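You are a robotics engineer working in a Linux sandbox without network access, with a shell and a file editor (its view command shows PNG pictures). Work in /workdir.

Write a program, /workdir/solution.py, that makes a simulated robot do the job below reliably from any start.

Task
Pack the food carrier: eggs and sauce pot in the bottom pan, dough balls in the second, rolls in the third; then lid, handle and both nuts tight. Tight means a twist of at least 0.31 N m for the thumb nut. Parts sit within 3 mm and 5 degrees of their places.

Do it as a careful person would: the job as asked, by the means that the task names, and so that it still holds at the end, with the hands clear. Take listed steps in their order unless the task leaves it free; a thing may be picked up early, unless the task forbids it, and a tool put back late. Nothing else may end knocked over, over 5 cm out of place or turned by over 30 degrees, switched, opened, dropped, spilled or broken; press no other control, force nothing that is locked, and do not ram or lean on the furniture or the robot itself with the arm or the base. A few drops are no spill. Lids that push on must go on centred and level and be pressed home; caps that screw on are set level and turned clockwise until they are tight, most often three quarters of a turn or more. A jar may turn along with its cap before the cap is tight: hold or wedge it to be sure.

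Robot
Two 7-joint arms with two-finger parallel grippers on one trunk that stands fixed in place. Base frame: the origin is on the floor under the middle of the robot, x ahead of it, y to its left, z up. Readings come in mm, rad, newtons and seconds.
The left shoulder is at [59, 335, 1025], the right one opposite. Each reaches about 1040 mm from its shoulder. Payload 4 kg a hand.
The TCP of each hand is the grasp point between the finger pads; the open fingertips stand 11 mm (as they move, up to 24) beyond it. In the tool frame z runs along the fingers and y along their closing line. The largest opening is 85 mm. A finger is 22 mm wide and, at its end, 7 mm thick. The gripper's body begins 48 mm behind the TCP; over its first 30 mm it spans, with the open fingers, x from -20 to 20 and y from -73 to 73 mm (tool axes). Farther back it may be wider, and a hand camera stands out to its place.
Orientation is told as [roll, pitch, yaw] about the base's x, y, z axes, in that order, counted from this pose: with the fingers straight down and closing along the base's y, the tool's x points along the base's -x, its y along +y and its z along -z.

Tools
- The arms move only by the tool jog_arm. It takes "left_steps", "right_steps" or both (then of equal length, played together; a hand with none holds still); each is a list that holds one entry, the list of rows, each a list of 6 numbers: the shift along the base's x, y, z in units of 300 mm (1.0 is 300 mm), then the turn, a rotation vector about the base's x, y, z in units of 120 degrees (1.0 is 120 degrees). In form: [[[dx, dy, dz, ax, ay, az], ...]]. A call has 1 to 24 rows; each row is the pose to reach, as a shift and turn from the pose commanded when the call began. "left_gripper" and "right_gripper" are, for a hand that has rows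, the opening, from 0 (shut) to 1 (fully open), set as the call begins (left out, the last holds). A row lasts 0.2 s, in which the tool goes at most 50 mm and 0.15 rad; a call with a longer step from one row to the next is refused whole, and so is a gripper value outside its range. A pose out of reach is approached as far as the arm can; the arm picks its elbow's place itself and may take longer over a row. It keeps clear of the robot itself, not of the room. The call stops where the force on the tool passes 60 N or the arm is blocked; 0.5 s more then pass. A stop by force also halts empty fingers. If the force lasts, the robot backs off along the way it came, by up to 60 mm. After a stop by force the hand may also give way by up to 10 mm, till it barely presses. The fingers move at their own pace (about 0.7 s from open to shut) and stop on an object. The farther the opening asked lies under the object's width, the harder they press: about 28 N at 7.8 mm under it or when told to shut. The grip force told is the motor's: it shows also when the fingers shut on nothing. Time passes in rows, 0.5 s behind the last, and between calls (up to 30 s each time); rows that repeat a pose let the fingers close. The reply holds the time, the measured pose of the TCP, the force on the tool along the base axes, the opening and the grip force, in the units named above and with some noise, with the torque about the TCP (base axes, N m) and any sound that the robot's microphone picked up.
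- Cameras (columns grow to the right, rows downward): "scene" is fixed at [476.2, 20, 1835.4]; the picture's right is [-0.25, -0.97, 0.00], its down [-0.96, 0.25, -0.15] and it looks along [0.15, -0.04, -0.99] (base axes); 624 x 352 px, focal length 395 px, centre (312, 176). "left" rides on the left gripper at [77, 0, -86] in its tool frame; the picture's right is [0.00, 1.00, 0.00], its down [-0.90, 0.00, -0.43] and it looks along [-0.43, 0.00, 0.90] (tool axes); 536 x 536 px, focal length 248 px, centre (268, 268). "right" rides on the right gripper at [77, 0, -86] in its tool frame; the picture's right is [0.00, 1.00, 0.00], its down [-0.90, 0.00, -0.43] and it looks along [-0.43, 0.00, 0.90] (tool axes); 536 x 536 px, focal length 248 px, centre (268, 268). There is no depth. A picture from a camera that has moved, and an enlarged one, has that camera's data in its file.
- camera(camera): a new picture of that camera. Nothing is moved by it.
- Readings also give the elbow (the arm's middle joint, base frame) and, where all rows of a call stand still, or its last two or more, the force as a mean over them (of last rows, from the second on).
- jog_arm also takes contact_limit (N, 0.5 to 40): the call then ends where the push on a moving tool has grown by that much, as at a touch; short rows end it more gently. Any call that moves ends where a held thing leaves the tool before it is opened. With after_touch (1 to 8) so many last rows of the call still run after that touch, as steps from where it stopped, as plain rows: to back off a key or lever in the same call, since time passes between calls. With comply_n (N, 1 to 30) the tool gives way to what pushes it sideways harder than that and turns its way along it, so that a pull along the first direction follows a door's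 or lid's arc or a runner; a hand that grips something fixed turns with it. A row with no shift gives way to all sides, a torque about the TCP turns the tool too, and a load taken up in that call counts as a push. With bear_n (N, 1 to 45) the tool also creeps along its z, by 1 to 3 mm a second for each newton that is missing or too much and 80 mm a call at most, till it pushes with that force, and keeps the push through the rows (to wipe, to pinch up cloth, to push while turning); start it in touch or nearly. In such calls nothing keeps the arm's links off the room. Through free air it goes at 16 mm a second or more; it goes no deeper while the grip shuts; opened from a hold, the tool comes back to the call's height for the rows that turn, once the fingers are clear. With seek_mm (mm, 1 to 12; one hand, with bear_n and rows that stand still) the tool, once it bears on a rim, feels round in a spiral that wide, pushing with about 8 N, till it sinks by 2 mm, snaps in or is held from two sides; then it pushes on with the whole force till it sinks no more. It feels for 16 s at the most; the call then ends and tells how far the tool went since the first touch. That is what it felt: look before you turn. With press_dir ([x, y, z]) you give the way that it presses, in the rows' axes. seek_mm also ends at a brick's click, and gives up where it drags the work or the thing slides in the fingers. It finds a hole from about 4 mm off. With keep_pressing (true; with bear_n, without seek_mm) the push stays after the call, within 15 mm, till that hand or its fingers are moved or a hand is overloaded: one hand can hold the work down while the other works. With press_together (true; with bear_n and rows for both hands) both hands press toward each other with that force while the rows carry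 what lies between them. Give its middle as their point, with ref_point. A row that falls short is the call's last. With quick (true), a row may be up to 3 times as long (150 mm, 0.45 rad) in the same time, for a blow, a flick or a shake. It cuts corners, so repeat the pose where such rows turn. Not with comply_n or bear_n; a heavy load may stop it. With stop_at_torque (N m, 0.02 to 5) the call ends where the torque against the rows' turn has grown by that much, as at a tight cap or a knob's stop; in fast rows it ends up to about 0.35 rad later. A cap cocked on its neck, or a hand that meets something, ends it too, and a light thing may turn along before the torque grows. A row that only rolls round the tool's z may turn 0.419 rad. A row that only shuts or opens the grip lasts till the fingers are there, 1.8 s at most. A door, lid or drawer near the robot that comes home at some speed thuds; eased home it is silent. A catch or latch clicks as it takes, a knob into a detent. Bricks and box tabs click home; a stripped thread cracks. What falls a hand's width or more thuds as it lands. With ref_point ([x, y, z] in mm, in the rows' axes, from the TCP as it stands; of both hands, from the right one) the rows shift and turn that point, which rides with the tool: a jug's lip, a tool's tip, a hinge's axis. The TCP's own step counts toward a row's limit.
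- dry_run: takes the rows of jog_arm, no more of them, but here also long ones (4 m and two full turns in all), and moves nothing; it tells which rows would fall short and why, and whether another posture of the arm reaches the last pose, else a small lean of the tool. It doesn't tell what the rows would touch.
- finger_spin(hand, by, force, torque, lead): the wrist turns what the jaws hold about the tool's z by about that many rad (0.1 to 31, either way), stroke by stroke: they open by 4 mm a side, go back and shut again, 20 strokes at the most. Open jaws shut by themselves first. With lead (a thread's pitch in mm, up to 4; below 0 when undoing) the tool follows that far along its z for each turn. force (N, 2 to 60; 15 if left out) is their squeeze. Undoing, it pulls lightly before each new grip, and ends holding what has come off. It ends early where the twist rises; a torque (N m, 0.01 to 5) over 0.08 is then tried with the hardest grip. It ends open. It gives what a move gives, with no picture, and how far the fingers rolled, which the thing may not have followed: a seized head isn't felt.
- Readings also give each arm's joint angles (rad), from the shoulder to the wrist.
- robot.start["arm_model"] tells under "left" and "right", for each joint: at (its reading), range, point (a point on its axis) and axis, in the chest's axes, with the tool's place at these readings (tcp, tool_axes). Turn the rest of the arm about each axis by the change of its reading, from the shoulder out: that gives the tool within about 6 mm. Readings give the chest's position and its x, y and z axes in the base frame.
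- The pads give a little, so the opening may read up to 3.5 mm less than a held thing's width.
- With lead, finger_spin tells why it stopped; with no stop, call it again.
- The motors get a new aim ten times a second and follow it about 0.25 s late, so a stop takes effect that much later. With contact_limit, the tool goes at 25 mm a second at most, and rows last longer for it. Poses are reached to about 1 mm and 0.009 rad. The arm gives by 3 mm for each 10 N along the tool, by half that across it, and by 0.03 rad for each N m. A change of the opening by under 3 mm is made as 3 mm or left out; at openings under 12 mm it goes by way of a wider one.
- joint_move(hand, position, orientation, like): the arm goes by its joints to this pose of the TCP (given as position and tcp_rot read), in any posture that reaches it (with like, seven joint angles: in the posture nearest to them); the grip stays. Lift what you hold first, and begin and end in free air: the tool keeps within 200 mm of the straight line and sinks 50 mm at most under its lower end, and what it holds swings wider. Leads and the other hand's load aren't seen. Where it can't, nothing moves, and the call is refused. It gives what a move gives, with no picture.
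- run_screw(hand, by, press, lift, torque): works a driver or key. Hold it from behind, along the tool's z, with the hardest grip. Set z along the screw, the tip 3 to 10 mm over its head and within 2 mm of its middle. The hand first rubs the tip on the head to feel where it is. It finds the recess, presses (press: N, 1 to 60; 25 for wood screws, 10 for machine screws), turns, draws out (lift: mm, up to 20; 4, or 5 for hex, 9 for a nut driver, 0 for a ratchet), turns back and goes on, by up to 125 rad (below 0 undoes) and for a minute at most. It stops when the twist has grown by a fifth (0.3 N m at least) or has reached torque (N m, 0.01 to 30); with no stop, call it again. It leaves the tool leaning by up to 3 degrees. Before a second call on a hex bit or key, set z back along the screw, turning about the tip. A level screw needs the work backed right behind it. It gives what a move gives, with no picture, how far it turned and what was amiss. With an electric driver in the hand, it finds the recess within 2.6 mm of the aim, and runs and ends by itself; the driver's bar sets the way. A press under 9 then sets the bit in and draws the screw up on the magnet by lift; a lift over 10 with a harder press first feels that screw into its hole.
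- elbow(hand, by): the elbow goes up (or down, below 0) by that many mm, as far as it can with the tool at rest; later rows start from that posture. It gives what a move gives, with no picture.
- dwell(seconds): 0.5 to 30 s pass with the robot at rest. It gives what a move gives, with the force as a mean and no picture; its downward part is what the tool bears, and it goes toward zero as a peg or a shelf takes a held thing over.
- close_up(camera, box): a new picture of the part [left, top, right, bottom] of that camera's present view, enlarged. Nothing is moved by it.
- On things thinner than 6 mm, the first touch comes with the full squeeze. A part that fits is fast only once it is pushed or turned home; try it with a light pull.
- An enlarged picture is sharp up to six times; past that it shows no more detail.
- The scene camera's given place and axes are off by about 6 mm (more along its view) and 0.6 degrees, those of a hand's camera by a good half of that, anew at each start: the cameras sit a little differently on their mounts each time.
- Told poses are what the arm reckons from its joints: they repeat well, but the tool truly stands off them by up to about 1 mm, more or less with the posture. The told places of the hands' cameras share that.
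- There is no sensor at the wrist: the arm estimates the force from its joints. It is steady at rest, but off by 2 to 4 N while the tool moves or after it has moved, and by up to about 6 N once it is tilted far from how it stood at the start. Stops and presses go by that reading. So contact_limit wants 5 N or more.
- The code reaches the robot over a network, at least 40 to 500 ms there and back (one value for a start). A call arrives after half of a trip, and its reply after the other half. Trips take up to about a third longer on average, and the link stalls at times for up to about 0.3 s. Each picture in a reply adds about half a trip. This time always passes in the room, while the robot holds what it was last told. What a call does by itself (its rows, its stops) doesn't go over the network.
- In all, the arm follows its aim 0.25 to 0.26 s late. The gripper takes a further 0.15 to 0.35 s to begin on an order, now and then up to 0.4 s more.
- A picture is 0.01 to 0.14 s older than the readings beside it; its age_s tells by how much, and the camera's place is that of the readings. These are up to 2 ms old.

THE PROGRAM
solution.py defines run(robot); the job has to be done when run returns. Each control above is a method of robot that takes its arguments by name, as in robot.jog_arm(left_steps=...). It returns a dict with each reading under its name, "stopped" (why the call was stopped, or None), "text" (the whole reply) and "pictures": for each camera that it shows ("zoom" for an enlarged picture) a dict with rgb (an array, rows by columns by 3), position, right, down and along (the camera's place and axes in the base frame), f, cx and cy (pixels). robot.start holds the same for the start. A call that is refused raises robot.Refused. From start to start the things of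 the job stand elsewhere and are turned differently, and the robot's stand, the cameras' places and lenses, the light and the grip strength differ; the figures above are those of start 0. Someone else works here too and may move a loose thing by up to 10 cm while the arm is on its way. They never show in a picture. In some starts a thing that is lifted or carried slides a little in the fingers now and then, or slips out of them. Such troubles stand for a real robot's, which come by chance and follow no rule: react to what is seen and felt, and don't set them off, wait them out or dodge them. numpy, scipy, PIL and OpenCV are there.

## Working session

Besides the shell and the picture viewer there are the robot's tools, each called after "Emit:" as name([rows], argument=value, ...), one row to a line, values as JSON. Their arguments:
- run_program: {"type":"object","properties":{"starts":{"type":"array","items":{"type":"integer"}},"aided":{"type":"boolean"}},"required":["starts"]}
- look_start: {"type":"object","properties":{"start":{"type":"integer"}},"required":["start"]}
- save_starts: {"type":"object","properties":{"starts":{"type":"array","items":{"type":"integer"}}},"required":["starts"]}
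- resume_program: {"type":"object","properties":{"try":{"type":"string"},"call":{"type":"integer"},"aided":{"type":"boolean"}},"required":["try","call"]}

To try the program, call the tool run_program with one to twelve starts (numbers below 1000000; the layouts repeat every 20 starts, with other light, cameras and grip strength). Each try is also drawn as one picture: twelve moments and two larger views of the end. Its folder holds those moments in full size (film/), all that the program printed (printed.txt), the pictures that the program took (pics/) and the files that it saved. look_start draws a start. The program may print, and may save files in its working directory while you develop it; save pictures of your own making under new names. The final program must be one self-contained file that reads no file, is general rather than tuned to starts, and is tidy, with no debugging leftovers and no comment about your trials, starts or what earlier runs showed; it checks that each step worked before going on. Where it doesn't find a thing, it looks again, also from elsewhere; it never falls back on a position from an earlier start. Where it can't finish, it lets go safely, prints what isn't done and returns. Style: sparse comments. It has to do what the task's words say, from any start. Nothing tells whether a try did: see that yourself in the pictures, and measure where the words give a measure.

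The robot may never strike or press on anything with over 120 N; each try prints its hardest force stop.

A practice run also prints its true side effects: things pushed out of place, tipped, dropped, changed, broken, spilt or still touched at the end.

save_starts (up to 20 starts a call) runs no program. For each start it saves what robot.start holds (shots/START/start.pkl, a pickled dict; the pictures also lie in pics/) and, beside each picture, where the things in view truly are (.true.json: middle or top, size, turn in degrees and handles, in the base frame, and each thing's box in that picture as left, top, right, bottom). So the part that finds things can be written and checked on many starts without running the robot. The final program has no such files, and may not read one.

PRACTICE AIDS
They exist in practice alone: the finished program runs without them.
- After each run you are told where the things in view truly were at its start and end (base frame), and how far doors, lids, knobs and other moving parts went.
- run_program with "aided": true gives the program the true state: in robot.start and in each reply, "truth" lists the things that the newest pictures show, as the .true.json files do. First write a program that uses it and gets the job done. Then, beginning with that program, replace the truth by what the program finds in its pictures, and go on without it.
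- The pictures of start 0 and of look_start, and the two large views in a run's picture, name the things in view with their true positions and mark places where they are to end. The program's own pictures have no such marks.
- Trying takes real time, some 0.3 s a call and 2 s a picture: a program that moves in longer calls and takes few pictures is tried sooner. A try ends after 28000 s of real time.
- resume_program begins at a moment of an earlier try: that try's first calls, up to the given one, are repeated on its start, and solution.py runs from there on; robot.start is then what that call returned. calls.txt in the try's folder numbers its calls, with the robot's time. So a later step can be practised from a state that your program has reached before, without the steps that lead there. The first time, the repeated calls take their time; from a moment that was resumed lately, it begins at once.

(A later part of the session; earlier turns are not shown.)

```bash
cd /workdir; cat dev/src/p4_vision.py
```

```text
# ---------------------------------------------------------------- outlines
# An outline is an array of short strokes, each a point and a point just ahead of it.

def strokes(points, closed=False):
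    ahead = np.roll(points, -1, 0) - points
    pairs = np.stack([points + ahead / 2, points + ahead * 0.51], 1)
    return pairs if closed else pairs[:-1]


def circle(radius, z, count, x=0.0):
    points = ring(radius, 0, count)
    return np.stack([points, points + np.cross(UP, points) * 0.001], 1) + [x, 0, z]


def polygon(corners, step):
    return np.vstack([strokes(line(a, b, step)) for a, b in zip(corners, np.roll(corners, -1, 0))])


def flanks(a, b, radius, eye, step):
    side = np.cross(np.subtract(b, a), eye - a)
    return np.vstack([strokes(line(a, b, step)) + k * radius * side / norm(side) for k in (-1, 1)])


def silhouette(points, eye, count=40):
    """The outline of the convex body round the points."""
    sight = points.mean(0) - eye
    side = np.cross(sight, [0, 1, 0])
    local = (points - eye) @ np.stack([side, np.cross(sight, side) / norm(sight), sight], 1)
    flat = (local[:, :2] / local[:, 2:]).astype(np.float32)
    order = cv2.convexHull(flat, returnPoints=False)[:, 0]
    order = np.r_[order, order[0]]
    length = np.r_[0, np.cumsum(norm(np.diff(flat[order], axis=0), axis=1))]
    steps = np.linspace(0, length[-1], count, endpoint=False)
    return strokes(np.stack([np.interp(steps, length, c) for c in points[order].T], 1), closed=True)


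def unhidden(outline, eye, radius, top, centre=(0, 0)):
    """The part of an outline that an upright cylinder leaves in sight."""
    start = outline[:, 0]
    ray = (eye - start) * np.clip((top - start[:, 2]) / (eye[2] - start[:, 2]), 0, 1)[:, None]
    start, ray = start[:, :2] - centre, ray[:, :2]
    share = np.clip(-(start * ray).sum(1) / ((ray * ray).sum(1) + 1e-9), 0, 1)
    return outline[(norm(start + share[:, None] * ray, axis=1) > radius) | (outline[:, 0, 2] >= top)]


def lump(half_length, half_width, height, squareness):
    """Points on a rounded body."""
    points = np.vstack([ring(np.cos(a), np.sin(a), 48) for a in np.radians(np.arange(-60, 90, 10))])
    points /= norm(points, squareness, axis=1)[:, None]
    return (points + UP) * [half_length, half_width, height / 2]


NUT_CORNERS = 15.15 * way(np.arange(15, 360, 30))
BODIES = {'egg': lump(*FOOD['egg'], 2), 'ball': lump(21, 21, 35, 2), 'roll': lump(35.5, 27, 34, 2.7),
          'pot': ring(21, 38), 'nut': np.vstack([NUT_CORNERS + 4.5 * UP, NUT_CORNERS + NUT_HEIGHT * UP])}
KNOB = lump(12, 12, 11, 2) + 17 * UP
PLATE = np.vstack([circle(45, 6, 48)[k * 12:k * 12 + 13] + [x, y, 0]
                   for k, (x, y) in enumerate([(53, 27), (-53, 27), (-53, -27), (53, -27)])]
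                  + [strokes(line((-53, y, 6), (53, y, 6), 8)) for y in (-72, 72)]
                  + [strokes(line((x, -27, 6), (x, 27, 6), 8)) for x in (-98, 98)])


def pan_outline(eye):
    ears = np.vstack([circle(r, EAR_TOP, n, x) for r, n in ((13.2, 24), (4.7, 16)) for x in (-ROD, ROD)])
    ears = unhidden(ears, eye, 71.5, PAN_HEIGHT)
    if eye[2] > PAN_HEIGHT + 195:
        return np.vstack([circle(RIM, PAN_HEIGHT, 72), ears])
    # From near by, the rim's inner edge and the floor's edge stand out.
    floor = circle(68, 7, 72)
    crossing = floor[:, 0] + (eye - floor[:, 0]) * (PAN_HEIGHT - 7) / (eye[2] - 7)
    return np.vstack([circle(68.8, PAN_HEIGHT, 96), ears, floor[norm(crossing[:, :2], axis=1) < 64]])


def lid_outline(eye):
    return np.vstack([circle(LID_RIM, LID_LIP + 1, 72), silhouette(KNOB, eye, 20)])


def handle_outline(eye):
    bar = polygon(np.array([(-97, -12, BAR_TOP), (97, -12, BAR_TOP), (97, 12, BAR_TOP), (-97, 12, BAR_TOP)]), 4)
    bar = np.vstack([bar] + [circle(5, BAR_TOP, 16, x) for x in (-ROD, ROD)])
    # Where the sight lines cross the height of the tube.
    crossing = bar[:, 0] + (eye - bar[:, 0]) * (TUBE - BAR_TOP) / (eye[2] - BAR_TOP)
    covered = (abs(crossing[:, 0]) < 46) & (abs(crossing[:, 1]) < 9)
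    return np.vstack([bar[~covered], flanks((-28, 0, TUBE), (28, 0, TUBE), 6.6, eye, 3)])


def nut_outline(eye):
    return np.vstack([silhouette(BODIES['nut'], eye, 48), circle(4.1, NUT_HEIGHT, 16)])


def top_rim(stage):
    """Radius and height of the carrier's top rim, with so many of pans, lid and handle on it."""
    return (RIM, rim_height(stage)) if stage < 3 else (LID_RIM, LID_SEAT + LID_LIP + 1)


def carrier_outline(stage, eye):
    radius, rim = top_rim(stage)
    if stage == 4:
        lid = circle(radius, rim, 72)
        return np.vstack([lid[abs(lid[:, 0, 1]) > 25], handle_outline(eye - HANDLE_SEAT * UP) + HANDLE_SEAT * UP])
    rods = [flanks((x, 0, max(20, rim - 10)), (x, 0, ROD_TIP - 2), 3.6, eye, 4) for x in (-ROD, ROD)]
    return np.vstack([circle(radius, rim, 72), unhidden(np.vstack([PLATE, *rods]), eye, 72, rim)])


def tip_outline(rods, eye):
    parts = []
    for x in rods:
        body = np.vstack([ring(3.1, ROD_TIP, centre=(x, 0)), ring(4, ROD_TIP - 1.5, centre=(x, 0)),
                          ring(4, ROD_TIP - 16, centre=(x, 0))])
        outer = silhouette(body, eye, 50)
        parts += [outer[outer[:, 0, 2] > ROD_TIP - 14], circle(3.1, ROD_TIP, 24, x)]
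    return np.vstack(parts)


OUTLINES = {'pan': pan_outline, 'lid': lid_outline, 'handle': handle_outline, 'nut': nut_outline,
            **{kind: partial(silhouette, BODIES[kind]) for kind in FOOD}}


# ---------------------------------------------------------------- fitting outlines to pictures

def match(view, outline, poses, width, warm=False):
    """How well the outline lies on edges at each pose (up to 1), and the share of it that is in sight."""
    uv, ahead = (view.pixels(carried(poses, outline[:, k])) for k in (0, 1))
    nx, ny = np.moveaxis(across(uv, ahead), -1, 0)
    field = sample(view.field(warm, width), uv)
    if not warm:
        nx, ny = nx * nx - ny * ny, 2 * nx * ny
    share = field[..., 2].mean(-1)
    return (field[..., 0] * nx + field[..., 1] * ny).mean(-1) / np.maximum(share, 0.3), share


def seen_outline(view, shape, T):
    return shape(carried(inv(T), [view.place])[0])


def search(view, shape, T, reach, step, turns=(0,), warm=False, focus=(0, 0, 0)):
    """The best match among poses shifted by up to reach on the level and turned."""
    span = np.arange(-(reach // step), reach // step + 1) * step
    shifts = np.array([(x, y, 0) for x, y in product(span, span)])
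    width = 0.7 * step * view.scale(carried(T, [focus])[0])
    best = -1, T
    for turn in turns:
        turned = pose(T[:3, 3], rot('z', turn) @ T[:3, :3])
        poses = shifted(np.tile(turned, (len(shifts), 1, 1)), shifts)
        score = match(view, seen_outline(view, shape, turned), poses, width, warm)[0]
        best = max(best, (score.max(), poses[score.argmax()]), key=lambda b: b[0])
    return best[1]


def nearest_edges(view, outline, T, reach, warm):
    """For the outline's points in sight: the points, their normals and the edges found along these."""
    uv, ahead = (view.pixels(carried(T, outline[:, k])) for k in (0, 1))
    normals = across(uv, ahead)
    reach = max(reach * view.scale(carried(T, outline[:, 0]).mean(0)), 1.5)
    offsets = np.linspace(-reach, reach, int(5 * reach) | 1)
    scan = uv[:, None] + normals[:, None] * offsets[:, None]
    side = across(0 * normals, normals)[:, None] * view.zoom ** 0.5
    change = CONTRAST * np.mean([sample(view.tones, scan + k * side - 0.7 * normals[:, None])
                                 - sample(view.tones, scan + k * side + 0.7 * normals[:, None]) for k in (-1, 0, 1)], 0)
    profiles = change[..., 1] if warm else norm(change, axis=-1)
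    offset, strength = peak(profiles * np.exp(-0.5 * (offsets / reach) ** 2), offsets)
    ok = (sample(view.free, scan).min(1) > 0.99) & (strength > 0.03) & (abs(offset) < reach)
    return outline[ok, 0], normals[ok], (uv + normals * offset[:, None])[ok]


def fit(views, shape, start, spread, reaches=(2.5, 1.5, 1.0), warm=False, frame=None):
    """The pose near start that puts the outline on edges. Spread: the doubt in shift and turn, in frame."""
    spread = np.array(spread, float) * np.repeat([1, np.pi / 180], 3)
    free = np.diag(spread)[spread > 0]
    frame = pose(start[:3, 3]) if frame is None else frame
    local = inv(frame) @ start
    doubts = [1.5 * view.scale(start[:3, 3]) if warm else 0.6 * view.zoom ** 0.3 for view in views]

    def moved(x):
        d = x @ free
        return frame @ pose(d[:3], Rotation.from_rotvec(d[3:]).as_matrix()) @ local

    def misfits(x, edges):
        T = moved(x)
        return np.concatenate([((view.pixels(carried(T, points)) - found) * normals).sum(1) / doubt
                               for view, doubt, (points, normals, found) in zip(views, doubts, edges)])

    x, unit = np.zeros(len(free)), np.eye(len(free))
    for reach in reaches:
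        edges = [nearest_edges(v, seen_outline(v, shape, moved(x)), moved(x), reach, warm) for v in views]
        slopes = np.stack([misfits(x + 0.01 * e, edges) - misfits(x, edges) for e in unit], 1) / 0.01
        for softness in (3, 1.5, 1, 1):
            r = misfits(x, edges)
            weighted = slopes.T / (1 + (r / softness) ** 2)
            x = x - np.linalg.solve(weighted @ slopes + unit, weighted @ r + x)
    return moved(x)


def quality(view, shape, T, warm=False):
    return match(view, seen_outline(view, shape, T), T, (1.3 if warm else 0.7) * view.scale(T[:3, 3]), warm)


# ---------------------------------------------------------------- finding things

# Bounds of redness and of yellowness.
COLOURS = {'egg': (0.03, 0.21, -0.12, 0.2), 'pot': (0.28, 2, -0.5, 0.1), 'ball': (0.18, 0.5, 0.05, 1.1),
           'roll': (0.045, 0.25, 0.14, 0.7), 'nut': (-0.2, 0.2, 0.05, 1.3)}
TURNS = {'egg': range(-90, 90, 15), 'roll': range(-90, 90, 12), 'nut': range(-15, 15, 6),
         'pan': range(-90, 90, 3), 'handle': range(-12, 13, 3)}
GOOD_MATCH = 0.5
CELL = 4.0
TABLE = np.stack(np.meshgrid(np.arange(460, 950, CELL), np.arange(-700, 700, CELL), [0.0]), -1)[:, :, 0]


def has_colour(kind, colour):
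    red, yellow = np.moveaxis(colour, -1, 0)
    a, b, c, d = COLOURS[kind]
    brass = yellow - 3 * red > 0.2
    return (a < red) & (red < b) & (c < yellow) & (yellow < d) & (brass == (kind == 'nut'))


def locate(view, kind, T, reach, turns=(0,)):
    """How well a thing of that kind matches within reach of T, and its pose there."""
    shape, warm = OUTLINES[kind], kind in FOOD
    T = search(view, shape, T, reach, 2 if reach < 10 else 3, turns, warm)
    T = fit([view], shape, T, (5, 5, 0, 0, 0, 10 * (kind in TURNS)), (4, 3, 3) if warm else (2.5, 1.5, 1), warm)
    score, share = quality(view, shape, T, warm)
    if warm:
        inside = np.vstack([ring(k, 0, 12) for k in (0.4, 0.7)]) * FOOD[kind] + BODIES[kind][:, 2].mean() * UP
        inside = carried(T, inside)
        score *= (has_colour(kind, view.colour(inside)) | ~view.sees(inside)).mean() > 0.55
    return score * (share > 0.35), T


def refit(thing, view):
    """The thing's pose, if it is still about where it was."""
    score, T = locate(view, thing.kind, thing.pose, 6, TURNS['nut'] if thing.kind == 'nut' else (0,))
    return T if score > GOOD_MATCH else None


def in_plain_view(view, thing, things):
    points = carried(thing.pose, seen_outline(view, OUTLINES[thing.kind], thing.pose))
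    clear = points[view.sees(points[:, 0])]
    for other in things:
        if other is not thing and other.kind in WALLS:
            clear = unhidden(clear, view.place, 72, other.place[2] + WALLS[other.kind], other.place[:2])
    sight = view.place - thing.place
    return len(clear) > (0.8 if thing.kind in BODIES else 0.5) * len(points) and norm(sight[:2]) < 0.9 * sight[2]


def summits(scores, places, least, apart, most=6):
    """The places of the highest scores."""
    scores, found = scores.copy(), []
    while scores.max() > least and len(found) < most:
        found.append(places.reshape(-1, 3)[scores.argmax()])
        scores[norm(places - found[-1], axis=-1) < apart] = -1
    return found


def round_things(view, radius, z):
    """Scores for a level circle round each place of the table."""
    places = TABLE[view.sees(TABLE + z * UP)]
    poses = shifted(np.tile(pose(z * UP), (len(places), 1, 1)), places)
    width = 0.7 * CELL * view.f / (view.place[2] - z)
    score, share = match(view, circle(radius, 0, 24), poses, width)
    return score * np.minimum(share / 0.75, 1), places


def guesses(view, kind, places, allowed=True):
    """Poses where a thing of that kind may stand, among a grid of places."""
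    level = places[0, 0, 2]
    if kind in ('pan', 'lid'):
        scores, places = round_things(view, *((RIM, level + PAN_HEIGHT) if kind == 'pan' else (LID_RIM, level + LID_LIP)))
        return [pose(p + level * UP) for p in summits(scores, places, 0.35, 40)]
    if kind == 'handle':
        tube = places + TUBE * UP
        light, seen = sample(view.tones, view.pixels(tube))[..., 0], view.sees(tube)
        count, labels = cv2.connectedComponents(((light < np.median(light[seen]) - 0.55) & seen).astype(np.uint8))
        blobs = [b for b in (places[labels == i] for i in range(1, count)) if 400 < len(b) * CELL ** 2 < 4000]
        return [upright(b.mean(0), heading(np.linalg.svd(b - b.mean(0), False)[2][0])) for b in blobs]
    middle = places + BODIES[kind][:, 2].mean() * UP
    scores = blur((has_colour(kind, view.colour(middle)) & view.sees(middle) & allowed).astype(np.float32),
                  0.6 * SOLIDS[kind][0][2] / CELL)
    return [pose(p) for p in summits(scores, places, 0.35, 1.6 * SOLIDS[kind][0][2])]


def distinct(found, others=()):
    """Of scored things, the best that do not stand in each other's place."""
    kept = []
    for score, thing in sorted(found, key=lambda f: -f[0]):
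        middle = (thing.place + 2 * UP)[None]
        if score > GOOD_MATCH and all(t.distance(middle)[0] > 7 and norm((t.place - thing.place)[:2]) > 30
                                      for t in [*kept, *others]):
            kept.append(thing)
    return kept


def on_board(view, thing):
    around = ring(np.abs(thing.hull()[:, 1]).max() + 18, 0, 24) + thing.place
    return (norm(view.colour(around) * CONTRAST[1:], axis=1) < 0.17).mean() > 0.2


def find_things(views, kinds, level, others):
    """Things of these kinds that stand on the board, besides the others."""
    found = []
    for view, kind in product(views, kinds):
        for T in guesses(view, kind, TABLE + level * UP):
            if all(norm(T[:3, 3] - t.place) > (60 if t.kind in WALLS else 20) for t in others):
                score, T = locate(view, kind, T, {'handle': 18, 'pan': 4}.get(kind, 6), TURNS.get(kind, (0,)))
                thing = Thing(kind, T)
                if in_plain_view(view, thing, others) and on_board(view, thing):
                    found.append((score, thing))
    return distinct(found, others)


def find_packed_food(view, floor, kinds):
    span = np.arange(-68, 69, CELL)
    places = np.stack(np.meshgrid(span, span, [0.0]), -1)[:, :, 0] + floor[:3, 3]
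    found = []
    for kind in set(kinds):
        for T in guesses(view, kind, places, norm(places - floor[:3, 3], axis=-1) < 63):
            score, T = locate(view, kind, T, 9, TURNS.get(kind, (0,)))
            if norm(T[:3, 3] - floor[:3, 3]) < 53:
                found.append((score, Thing(kind, T)))
    return distinct(found)


# ---------------------------------------------------------------- measuring the carrier and its parts

def spot_carrier(views, stage, levels):
    """Looks for the carrier all over the table."""
    shape, top, rims = partial(carrier_outline, stage), top_rim(stage), []
    for view, level in product(views, levels):
        scores, places = round_things(view, top[0], level + top[1])
        rims += [(scores[(places == p).all(1)][0], view, p + level * UP) for p in summits(scores, places, 0.3, 40, 3)]
    best = GOOD_MATCH, None
    spread = (5, 5, 10 * (len(levels) > 1), 0, 0)
    for _, view, place in sorted(rims, key=lambda r: -r[0])[:12]:
        T = fit([view], lambda eye: circle(*top, 72), pose(place), (*spread, 0), (4, 3, 2))
        T = fit([view], shape, search(view, shape, T, 3, 3, range(-90, 90, 2)), (*spread, 5))
        best = max(best, (quality(view, shape, T)[0], T), key=lambda b: b[0])
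    return None if best[1] is None else fit(views, shape, best[1], (*spread, 5), (4, 3, 2, 1.5))


def find_carrier(view, carrier, stage):
    shape = partial(carrier_outline, stage)
    T = fit([view], shape, search(view, shape, carrier.pose, 6, 2, (-4, -2, 0, 2, 4)), (5, 5, 0, 0, 0, 5))
    if quality(view, shape, T)[0] < GOOD_MATCH:
        T = spot_carrier([view], stage, [carrier.place[2]])
    if T is None:
        raise Trouble('the carrier is not to be seen')
    return upright(T[:3, 3], carrier.yaw + wrap(heading(T[:3, 0]) - carrier.yaw, 180))


def board_tint(view, carrier):
    around = carried(carrier.pose, np.vstack([ring(r, 0, 90) for r in range(115, 200, 10)]))
    colours = view.colour(around[view.sees(around)]) + view.tint
    alike = norm((colours[:, None] - colours) * CONTRAST[1:], axis=2) < 0.1
    warm = colours[:, 1] > np.percentile(colours[:, 1], 40)
    return np.median(colours[alike[(alike.sum(1) * warm).argmax()]], 0)


def find_rods(views, carrier):
    """The carrier's pose from enlarged pictures of its two rod tips."""
    tips = []
    for view, x in zip(views, (-ROD, ROD)):
        T = search(view, partial(tip_outline, [x]), carrier.pose, 4, 0.4, focus=(x, 0, ROD_TIP))
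        tips.append(carried(T, [(x, 0, 0)])[0])
    shape = partial(tip_outline, (-ROD, ROD))
    T = upright(np.mean(tips, 0), heading(tips[1] - tips[0]))
    T = fit(views, shape, T, (3, 3, 3, 0, 0, 2), (1.5, 1, 0.6, 0.4))
    for view, x in zip(views, (-ROD, ROD)):
        if match(view, seen_outline(view, partial(tip_outline, [x]), T), T, 2)[0] < 0.25:
            raise Trouble('the rod tips are not to be seen')
    return T


def fit_held(views, kind, held, tool):
    """The pose of the load in the fingers, where it may have turned or slid."""
    shape, view = OUTLINES[kind], views[-1]
    moves = np.array(list(product(range(-6, 7, 2), range(-6, 7, 3), range(-12, 13, 2))))
    slips = np.array([tool @ pose((x, 0, z), rot('y', angle)) @ inv(tool) @ held for x, z, angle in moves])
    scores = match(view, seen_outline(view, shape, held), slips, 1.2 * view.scale(held[:3, 3]))[0]
    starts = [slips[(scores - 0.004 * norm(moves, axis=1)).argmax()]]
    starts += [upright(tool[:3, 3], turn) @ shifted(held, -tool[:3, 3]) for turn in (-1, 0, 1)]
    fits = [fit(views, shape, T, (3, 0.4, 3, 1, 2, 1.5), (2.5, 1.5, 1, 0.7), frame=tool) for T in starts]
    scores = [np.mean([match(v, seen_outline(v, shape, T), T, v.zoom ** 0.5)[0] for v in views]) for T in fits]
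    if max(scores) < GOOD_MATCH:
        raise Trouble(f'the {kind} is not to be seen in the fingers')
    return fits[np.argmax(scores)]


def fills_grip(view, kind, held):
    """Whether soft food is seen where the fingers should hold it."""
    outline = carried(held, seen_outline(view, OUTLINES[kind], held)[:, 0])
    inside = 0.8 * outline + 0.2 * outline.mean(0)
    return (view.colour(inside[view.sees(inside)])[:, 0] > 0.6 * COLOURS[kind][0]).mean() > 0.88


def fit_nut(view, T, spread):
    T = search(view, nut_outline, T, 6, 1.5, focus=NUT_HEIGHT * UP)
    T = fit([view], nut_outline, T, (*spread[:5], 0), (2, 1.2))
    T = search(view, nut_outline, T, 0, 0.3, range(-15, 15, 2), focus=NUT_HEIGHT * UP)
    T = fit([view], nut_outline, T, spread, (0.8, 0.5, 0.4), frame=T @ pose(NUT_HEIGHT * UP))
    if quality(view, nut_outline, T)[0] < GOOD_MATCH:
        raise Trouble('the nut is not to be seen')
    return T


def is_seated(view, kind, seat):
    T = fit([view], OUTLINES[kind], seat, (3, 3, 3, 2, 2, 3 * (kind != 'lid')), (4, 2.5, 1.5, 1))
    off = difference(seat, T)
    return quality(view, OUTLINES[kind], T)[0] > GOOD_MATCH and norm(off[:3]) < 4.5 and norm(off[3:]) < np.radians(4)
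```

```bash
cd /workdir; cat dev/src/p5_hand.py
```

```text
# ---------------------------------------------------------------- the hands

WRIST = 309.5
SPAN = 724.0
ARM_POSTURE = [-0.2, 0.8, -0.6, 1.3, 0.5, 1.2, -0.4]
LOOKING_DOWN = 25.5
# Openings to reach round a thing, to hold it and to let it go.
GAPS = {'egg': (62, 36, 47), 'pot': (62, 36, 47), 'ball': (64, 39.5, 47), 'roll': (85, 60, 72),
        'pan': (24, 0, 24), 'lid': (45, 0, 45), 'handle': (30, 0, 30), 'nut': (44, 0, 38)}


class Hand:
    def __init__(self, robot, side):
        self.robot, self.side = robot, side
        start = robot.start
        self.shoulder = np.add(start['chest position'], start['arm_model'][side]['point'][1])
        self.station = pose((540, 0.8 * self.shoulder[1], 1010), aim(180, LOOKING_DOWN))
        self.mount = camera_mount(start['pictures'][side])
        self.load, self.grip, self.asked = None, None, 85.0
        self.offsets, self.tint = [], np.zeros(2)
        self.read(start)
        self.tool_pose(start['pictures'][side])

    def read(self, reply):
        get = lambda name: reply[f'{self.side}_{name}']
        self.pose = pose(get('position'), Rotation.from_euler('xyz', get('tcp_rot')).as_matrix() @ DOWN)
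        self.gap, self.squeeze = get('finger_gap'), get('grip_force')
        self.force, self.moment = np.array(get('ft_force'), float), np.array(get('moment'), float)
        return reply['stopped']

    @property
    def place(self):
        return self.pose[:3, 3]

    @property
    def held(self):
        """The pose of the load."""
        return self.pose @ inv(self.grip)

    def tool_pose(self, picture):
        """The tool's pose at a picture, less the steady offset of the camera's told place."""
        T = pose(picture['position'], np.array([picture[k] for k in ('right', 'down', 'along')]).T) @ inv(CAMERA)
        self.offsets.append(T[:3, 3] - self.place)
        return shifted(T, -np.median(self.offsets, 0))

    def look(self, at=None, zoom=1):
        if at is None:
            picture = self.robot.camera(camera=self.side)['pictures'][self.side]
        else:
            local = carried(inv(self.pose @ self.mount), [at])[0]
            half = MIDDLE / zoom
            u, v = np.clip(MIDDLE + FOCAL * local[:2] / local[2], half, 2 * MIDDLE - half)
            box = [float(x) for x in (u - half, v - half, u + half, v + half)]
            picture = self.robot.close_up(camera=self.side, box=box)['pictures']['zoom']
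        return View(picture, self.tool_pose(picture), self.mount, self.gap, self.tint)

    def see_load(self):
        """Measures how the load sits in the fingers."""
        kind, held = self.load.kind, self.held
        if kind == 'nut':
            seen = fit_nut(self.look(held[:3, 3] + NUT_HEIGHT * UP, 3), held, (3, 3, 1, 2, 2, 10))
            seen = seen @ upright((0, 0, 0), heading((inv(seen) @ held)[:, 0]))
        elif kind == 'lid':
            seen = fit_held([self.look()], kind, held, self.pose)
        else:
            holes = carried(held, [(x, 0, HOLE_TOP[kind]) for x in (-ROD, ROD)])
            far = holes[carried(inv(self.pose), holes)[:, 0].argmax()]
            seen = fit_held([self.look(far, 3), self.look()], kind, held, self.pose)
        self.grip = inv(seen) @ self.pose

    def reaches(self, T, spare=0.0):
        wrist = T[..., :3, 3] - WRIST * T[..., :3, 2]
        return (norm(wrist - self.shoulder, axis=-1) < SPAN - spare) & (T[..., 1, 1] < 0.1)

    def bearing(self, place):
        """The heading from a place to this arm's shoulder."""
        return heading(self.shoulder - place) % 360

    def points(self, gap=None):
        """Points on the hand and what it holds, in the tool frame."""
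        points = hand_points(self.gap if gap is None else gap)
        return np.vstack([points, carried(inv(self.grip), self.load.hull())]) if self.load else points

    def unfold(self):
        """Turns the hand round, so that its camera faces the work."""
        T = pose(self.station[:3, 3], aim(180, 5))
        self.read(self.robot.joint_move(hand=self.side, position=T[:3, 3].tolist(), like=ARM_POSTURE,
                                        orientation=Rotation.from_matrix(T[:3, :3] @ DOWN).as_euler('xyz').tolist()))

    def jog(self, rows, gap=None, **options):
        scale = np.repeat([300, np.radians(120)], 3)
        options[f'{self.side}_steps'] = [(np.array(rows) / scale).tolist()]
        if gap is not None:
            self.asked = gap
            options[f'{self.side}_gripper'] = float(np.clip(gap / 85, 0, 1))
        return self.read(self.robot.jog_arm(**options))

    def set_gap(self, gap):
        self.jog([np.zeros(6)], gap)

    def pinch(self, gap):
        """Closes on something soft and waits till the fingers are at rest. Returns their force."""
        self.set_gap(gap)
        forces = []
        for _ in range(12):
            before = self.gap
            at_rest = not self.jog(np.zeros((3, 6))) and abs(self.gap - before) < 0.7 and self.squeeze < 6
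            forces = forces + [self.squeeze] if at_rest else []
            if len(forces) == 2:
                return np.mean(forces)
        return 0.0

    def take(self, kind):
        """Closes the fingers, on soft food no further than it needs. Returns whether they hold."""
        wide, shut, _ = GAPS[kind]
        if kind not in SOFT:
            self.set_gap(shut)
            return self.holds()
        for gap in np.arange(shut, shut - 8, -1.2):
            if self.pinch(gap) > 0.5:
                return True
            self.set_gap(wide)
        return False

    def holds(self):
        if self.asked < 20:
            return self.gap > 2
        if self.squeeze < 0.5 and self.load and self.load.kind in SOFT:
            return fills_grip(self.look(), self.load.kind, self.held)
        return self.squeeze >= 0.5

    def follow(self, path, gap=None, step=45.0, rest=0, **options):
        """Moves through the poses. Returns False where a touch ended the move."""
        for _ in range(12):
            todo = divided([self.pose] + list(path), step)
            rows = [difference(self.pose, T) for T in (todo + todo[-1:] * rest)[:24]]
            stop = self.jog(rows, gap, **options)
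            gap = None
            if self.load and not self.holds():
                raise Trouble(f'the {self.load.kind} slipped out')
            if stop and 'held thing' not in stop:
                return False
            if not stop and len(todo) <= 24:
                return True
            nearest = np.argmin([norm(difference(self.pose, T) * [1, 1, 1, 100, 100, 100]) for T in todo])
            path = todo[min(nearest + 1, len(todo) - 1):]
        return False

    def move(self, *path, **options):
        if not self.follow(path, **options):
            raise Trouble(f'the {self.side} hand met something')

    def settle(self, T, within=0.3):
        """Comes down to a pose from just above, so that the joints' friction acts as on the way on."""
        for _ in range(4):
            self.move(shifted(T, 6 * UP), T, step=3.5, rest=1)
            d = difference(self.pose, T)
            if norm(d[:2]) < within and norm(d[3:]) < within / 60:
                break

    def lower(self, by, limit=6.0, step=5.0):
        """Goes straight down. Returns False where it touched something first."""
        return self.follow([shifted(self.pose, -by * UP)], step=step, contact_limit=limit)

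    def rise(self, by, step=20.0):
        self.move(shifted(self.pose, by * UP), step=step)

    def back_off(self, by):
        self.move(self.pose @ pose(-by * UP), step=15)

    def swing(self, axis, angle, sink=0.0):
        """Turns the hand about an upright axis."""
        count = int(np.ceil(abs(angle) / 7.6))
        start = shifted(self.pose, -axis)
        shares = np.minimum(np.arange(1, count + 2) / count, 1)
        if self.jog([difference(start, upright(-sink * k * UP, angle * k) @ start) for k in shares]):
            raise Trouble(f'the {self.side} hand was stopped in its turn')

    def twist(self, axis):
        """The mean torque on the hand about an upright axis (N m)."""
        torques = []
        for _ in range(8):
            self.read(self.robot.dwell(seconds=0.5))
            torques.append(self.moment[2] + np.cross(self.place - axis, self.force)[2] / 1000)
        return np.mean(torques)
```

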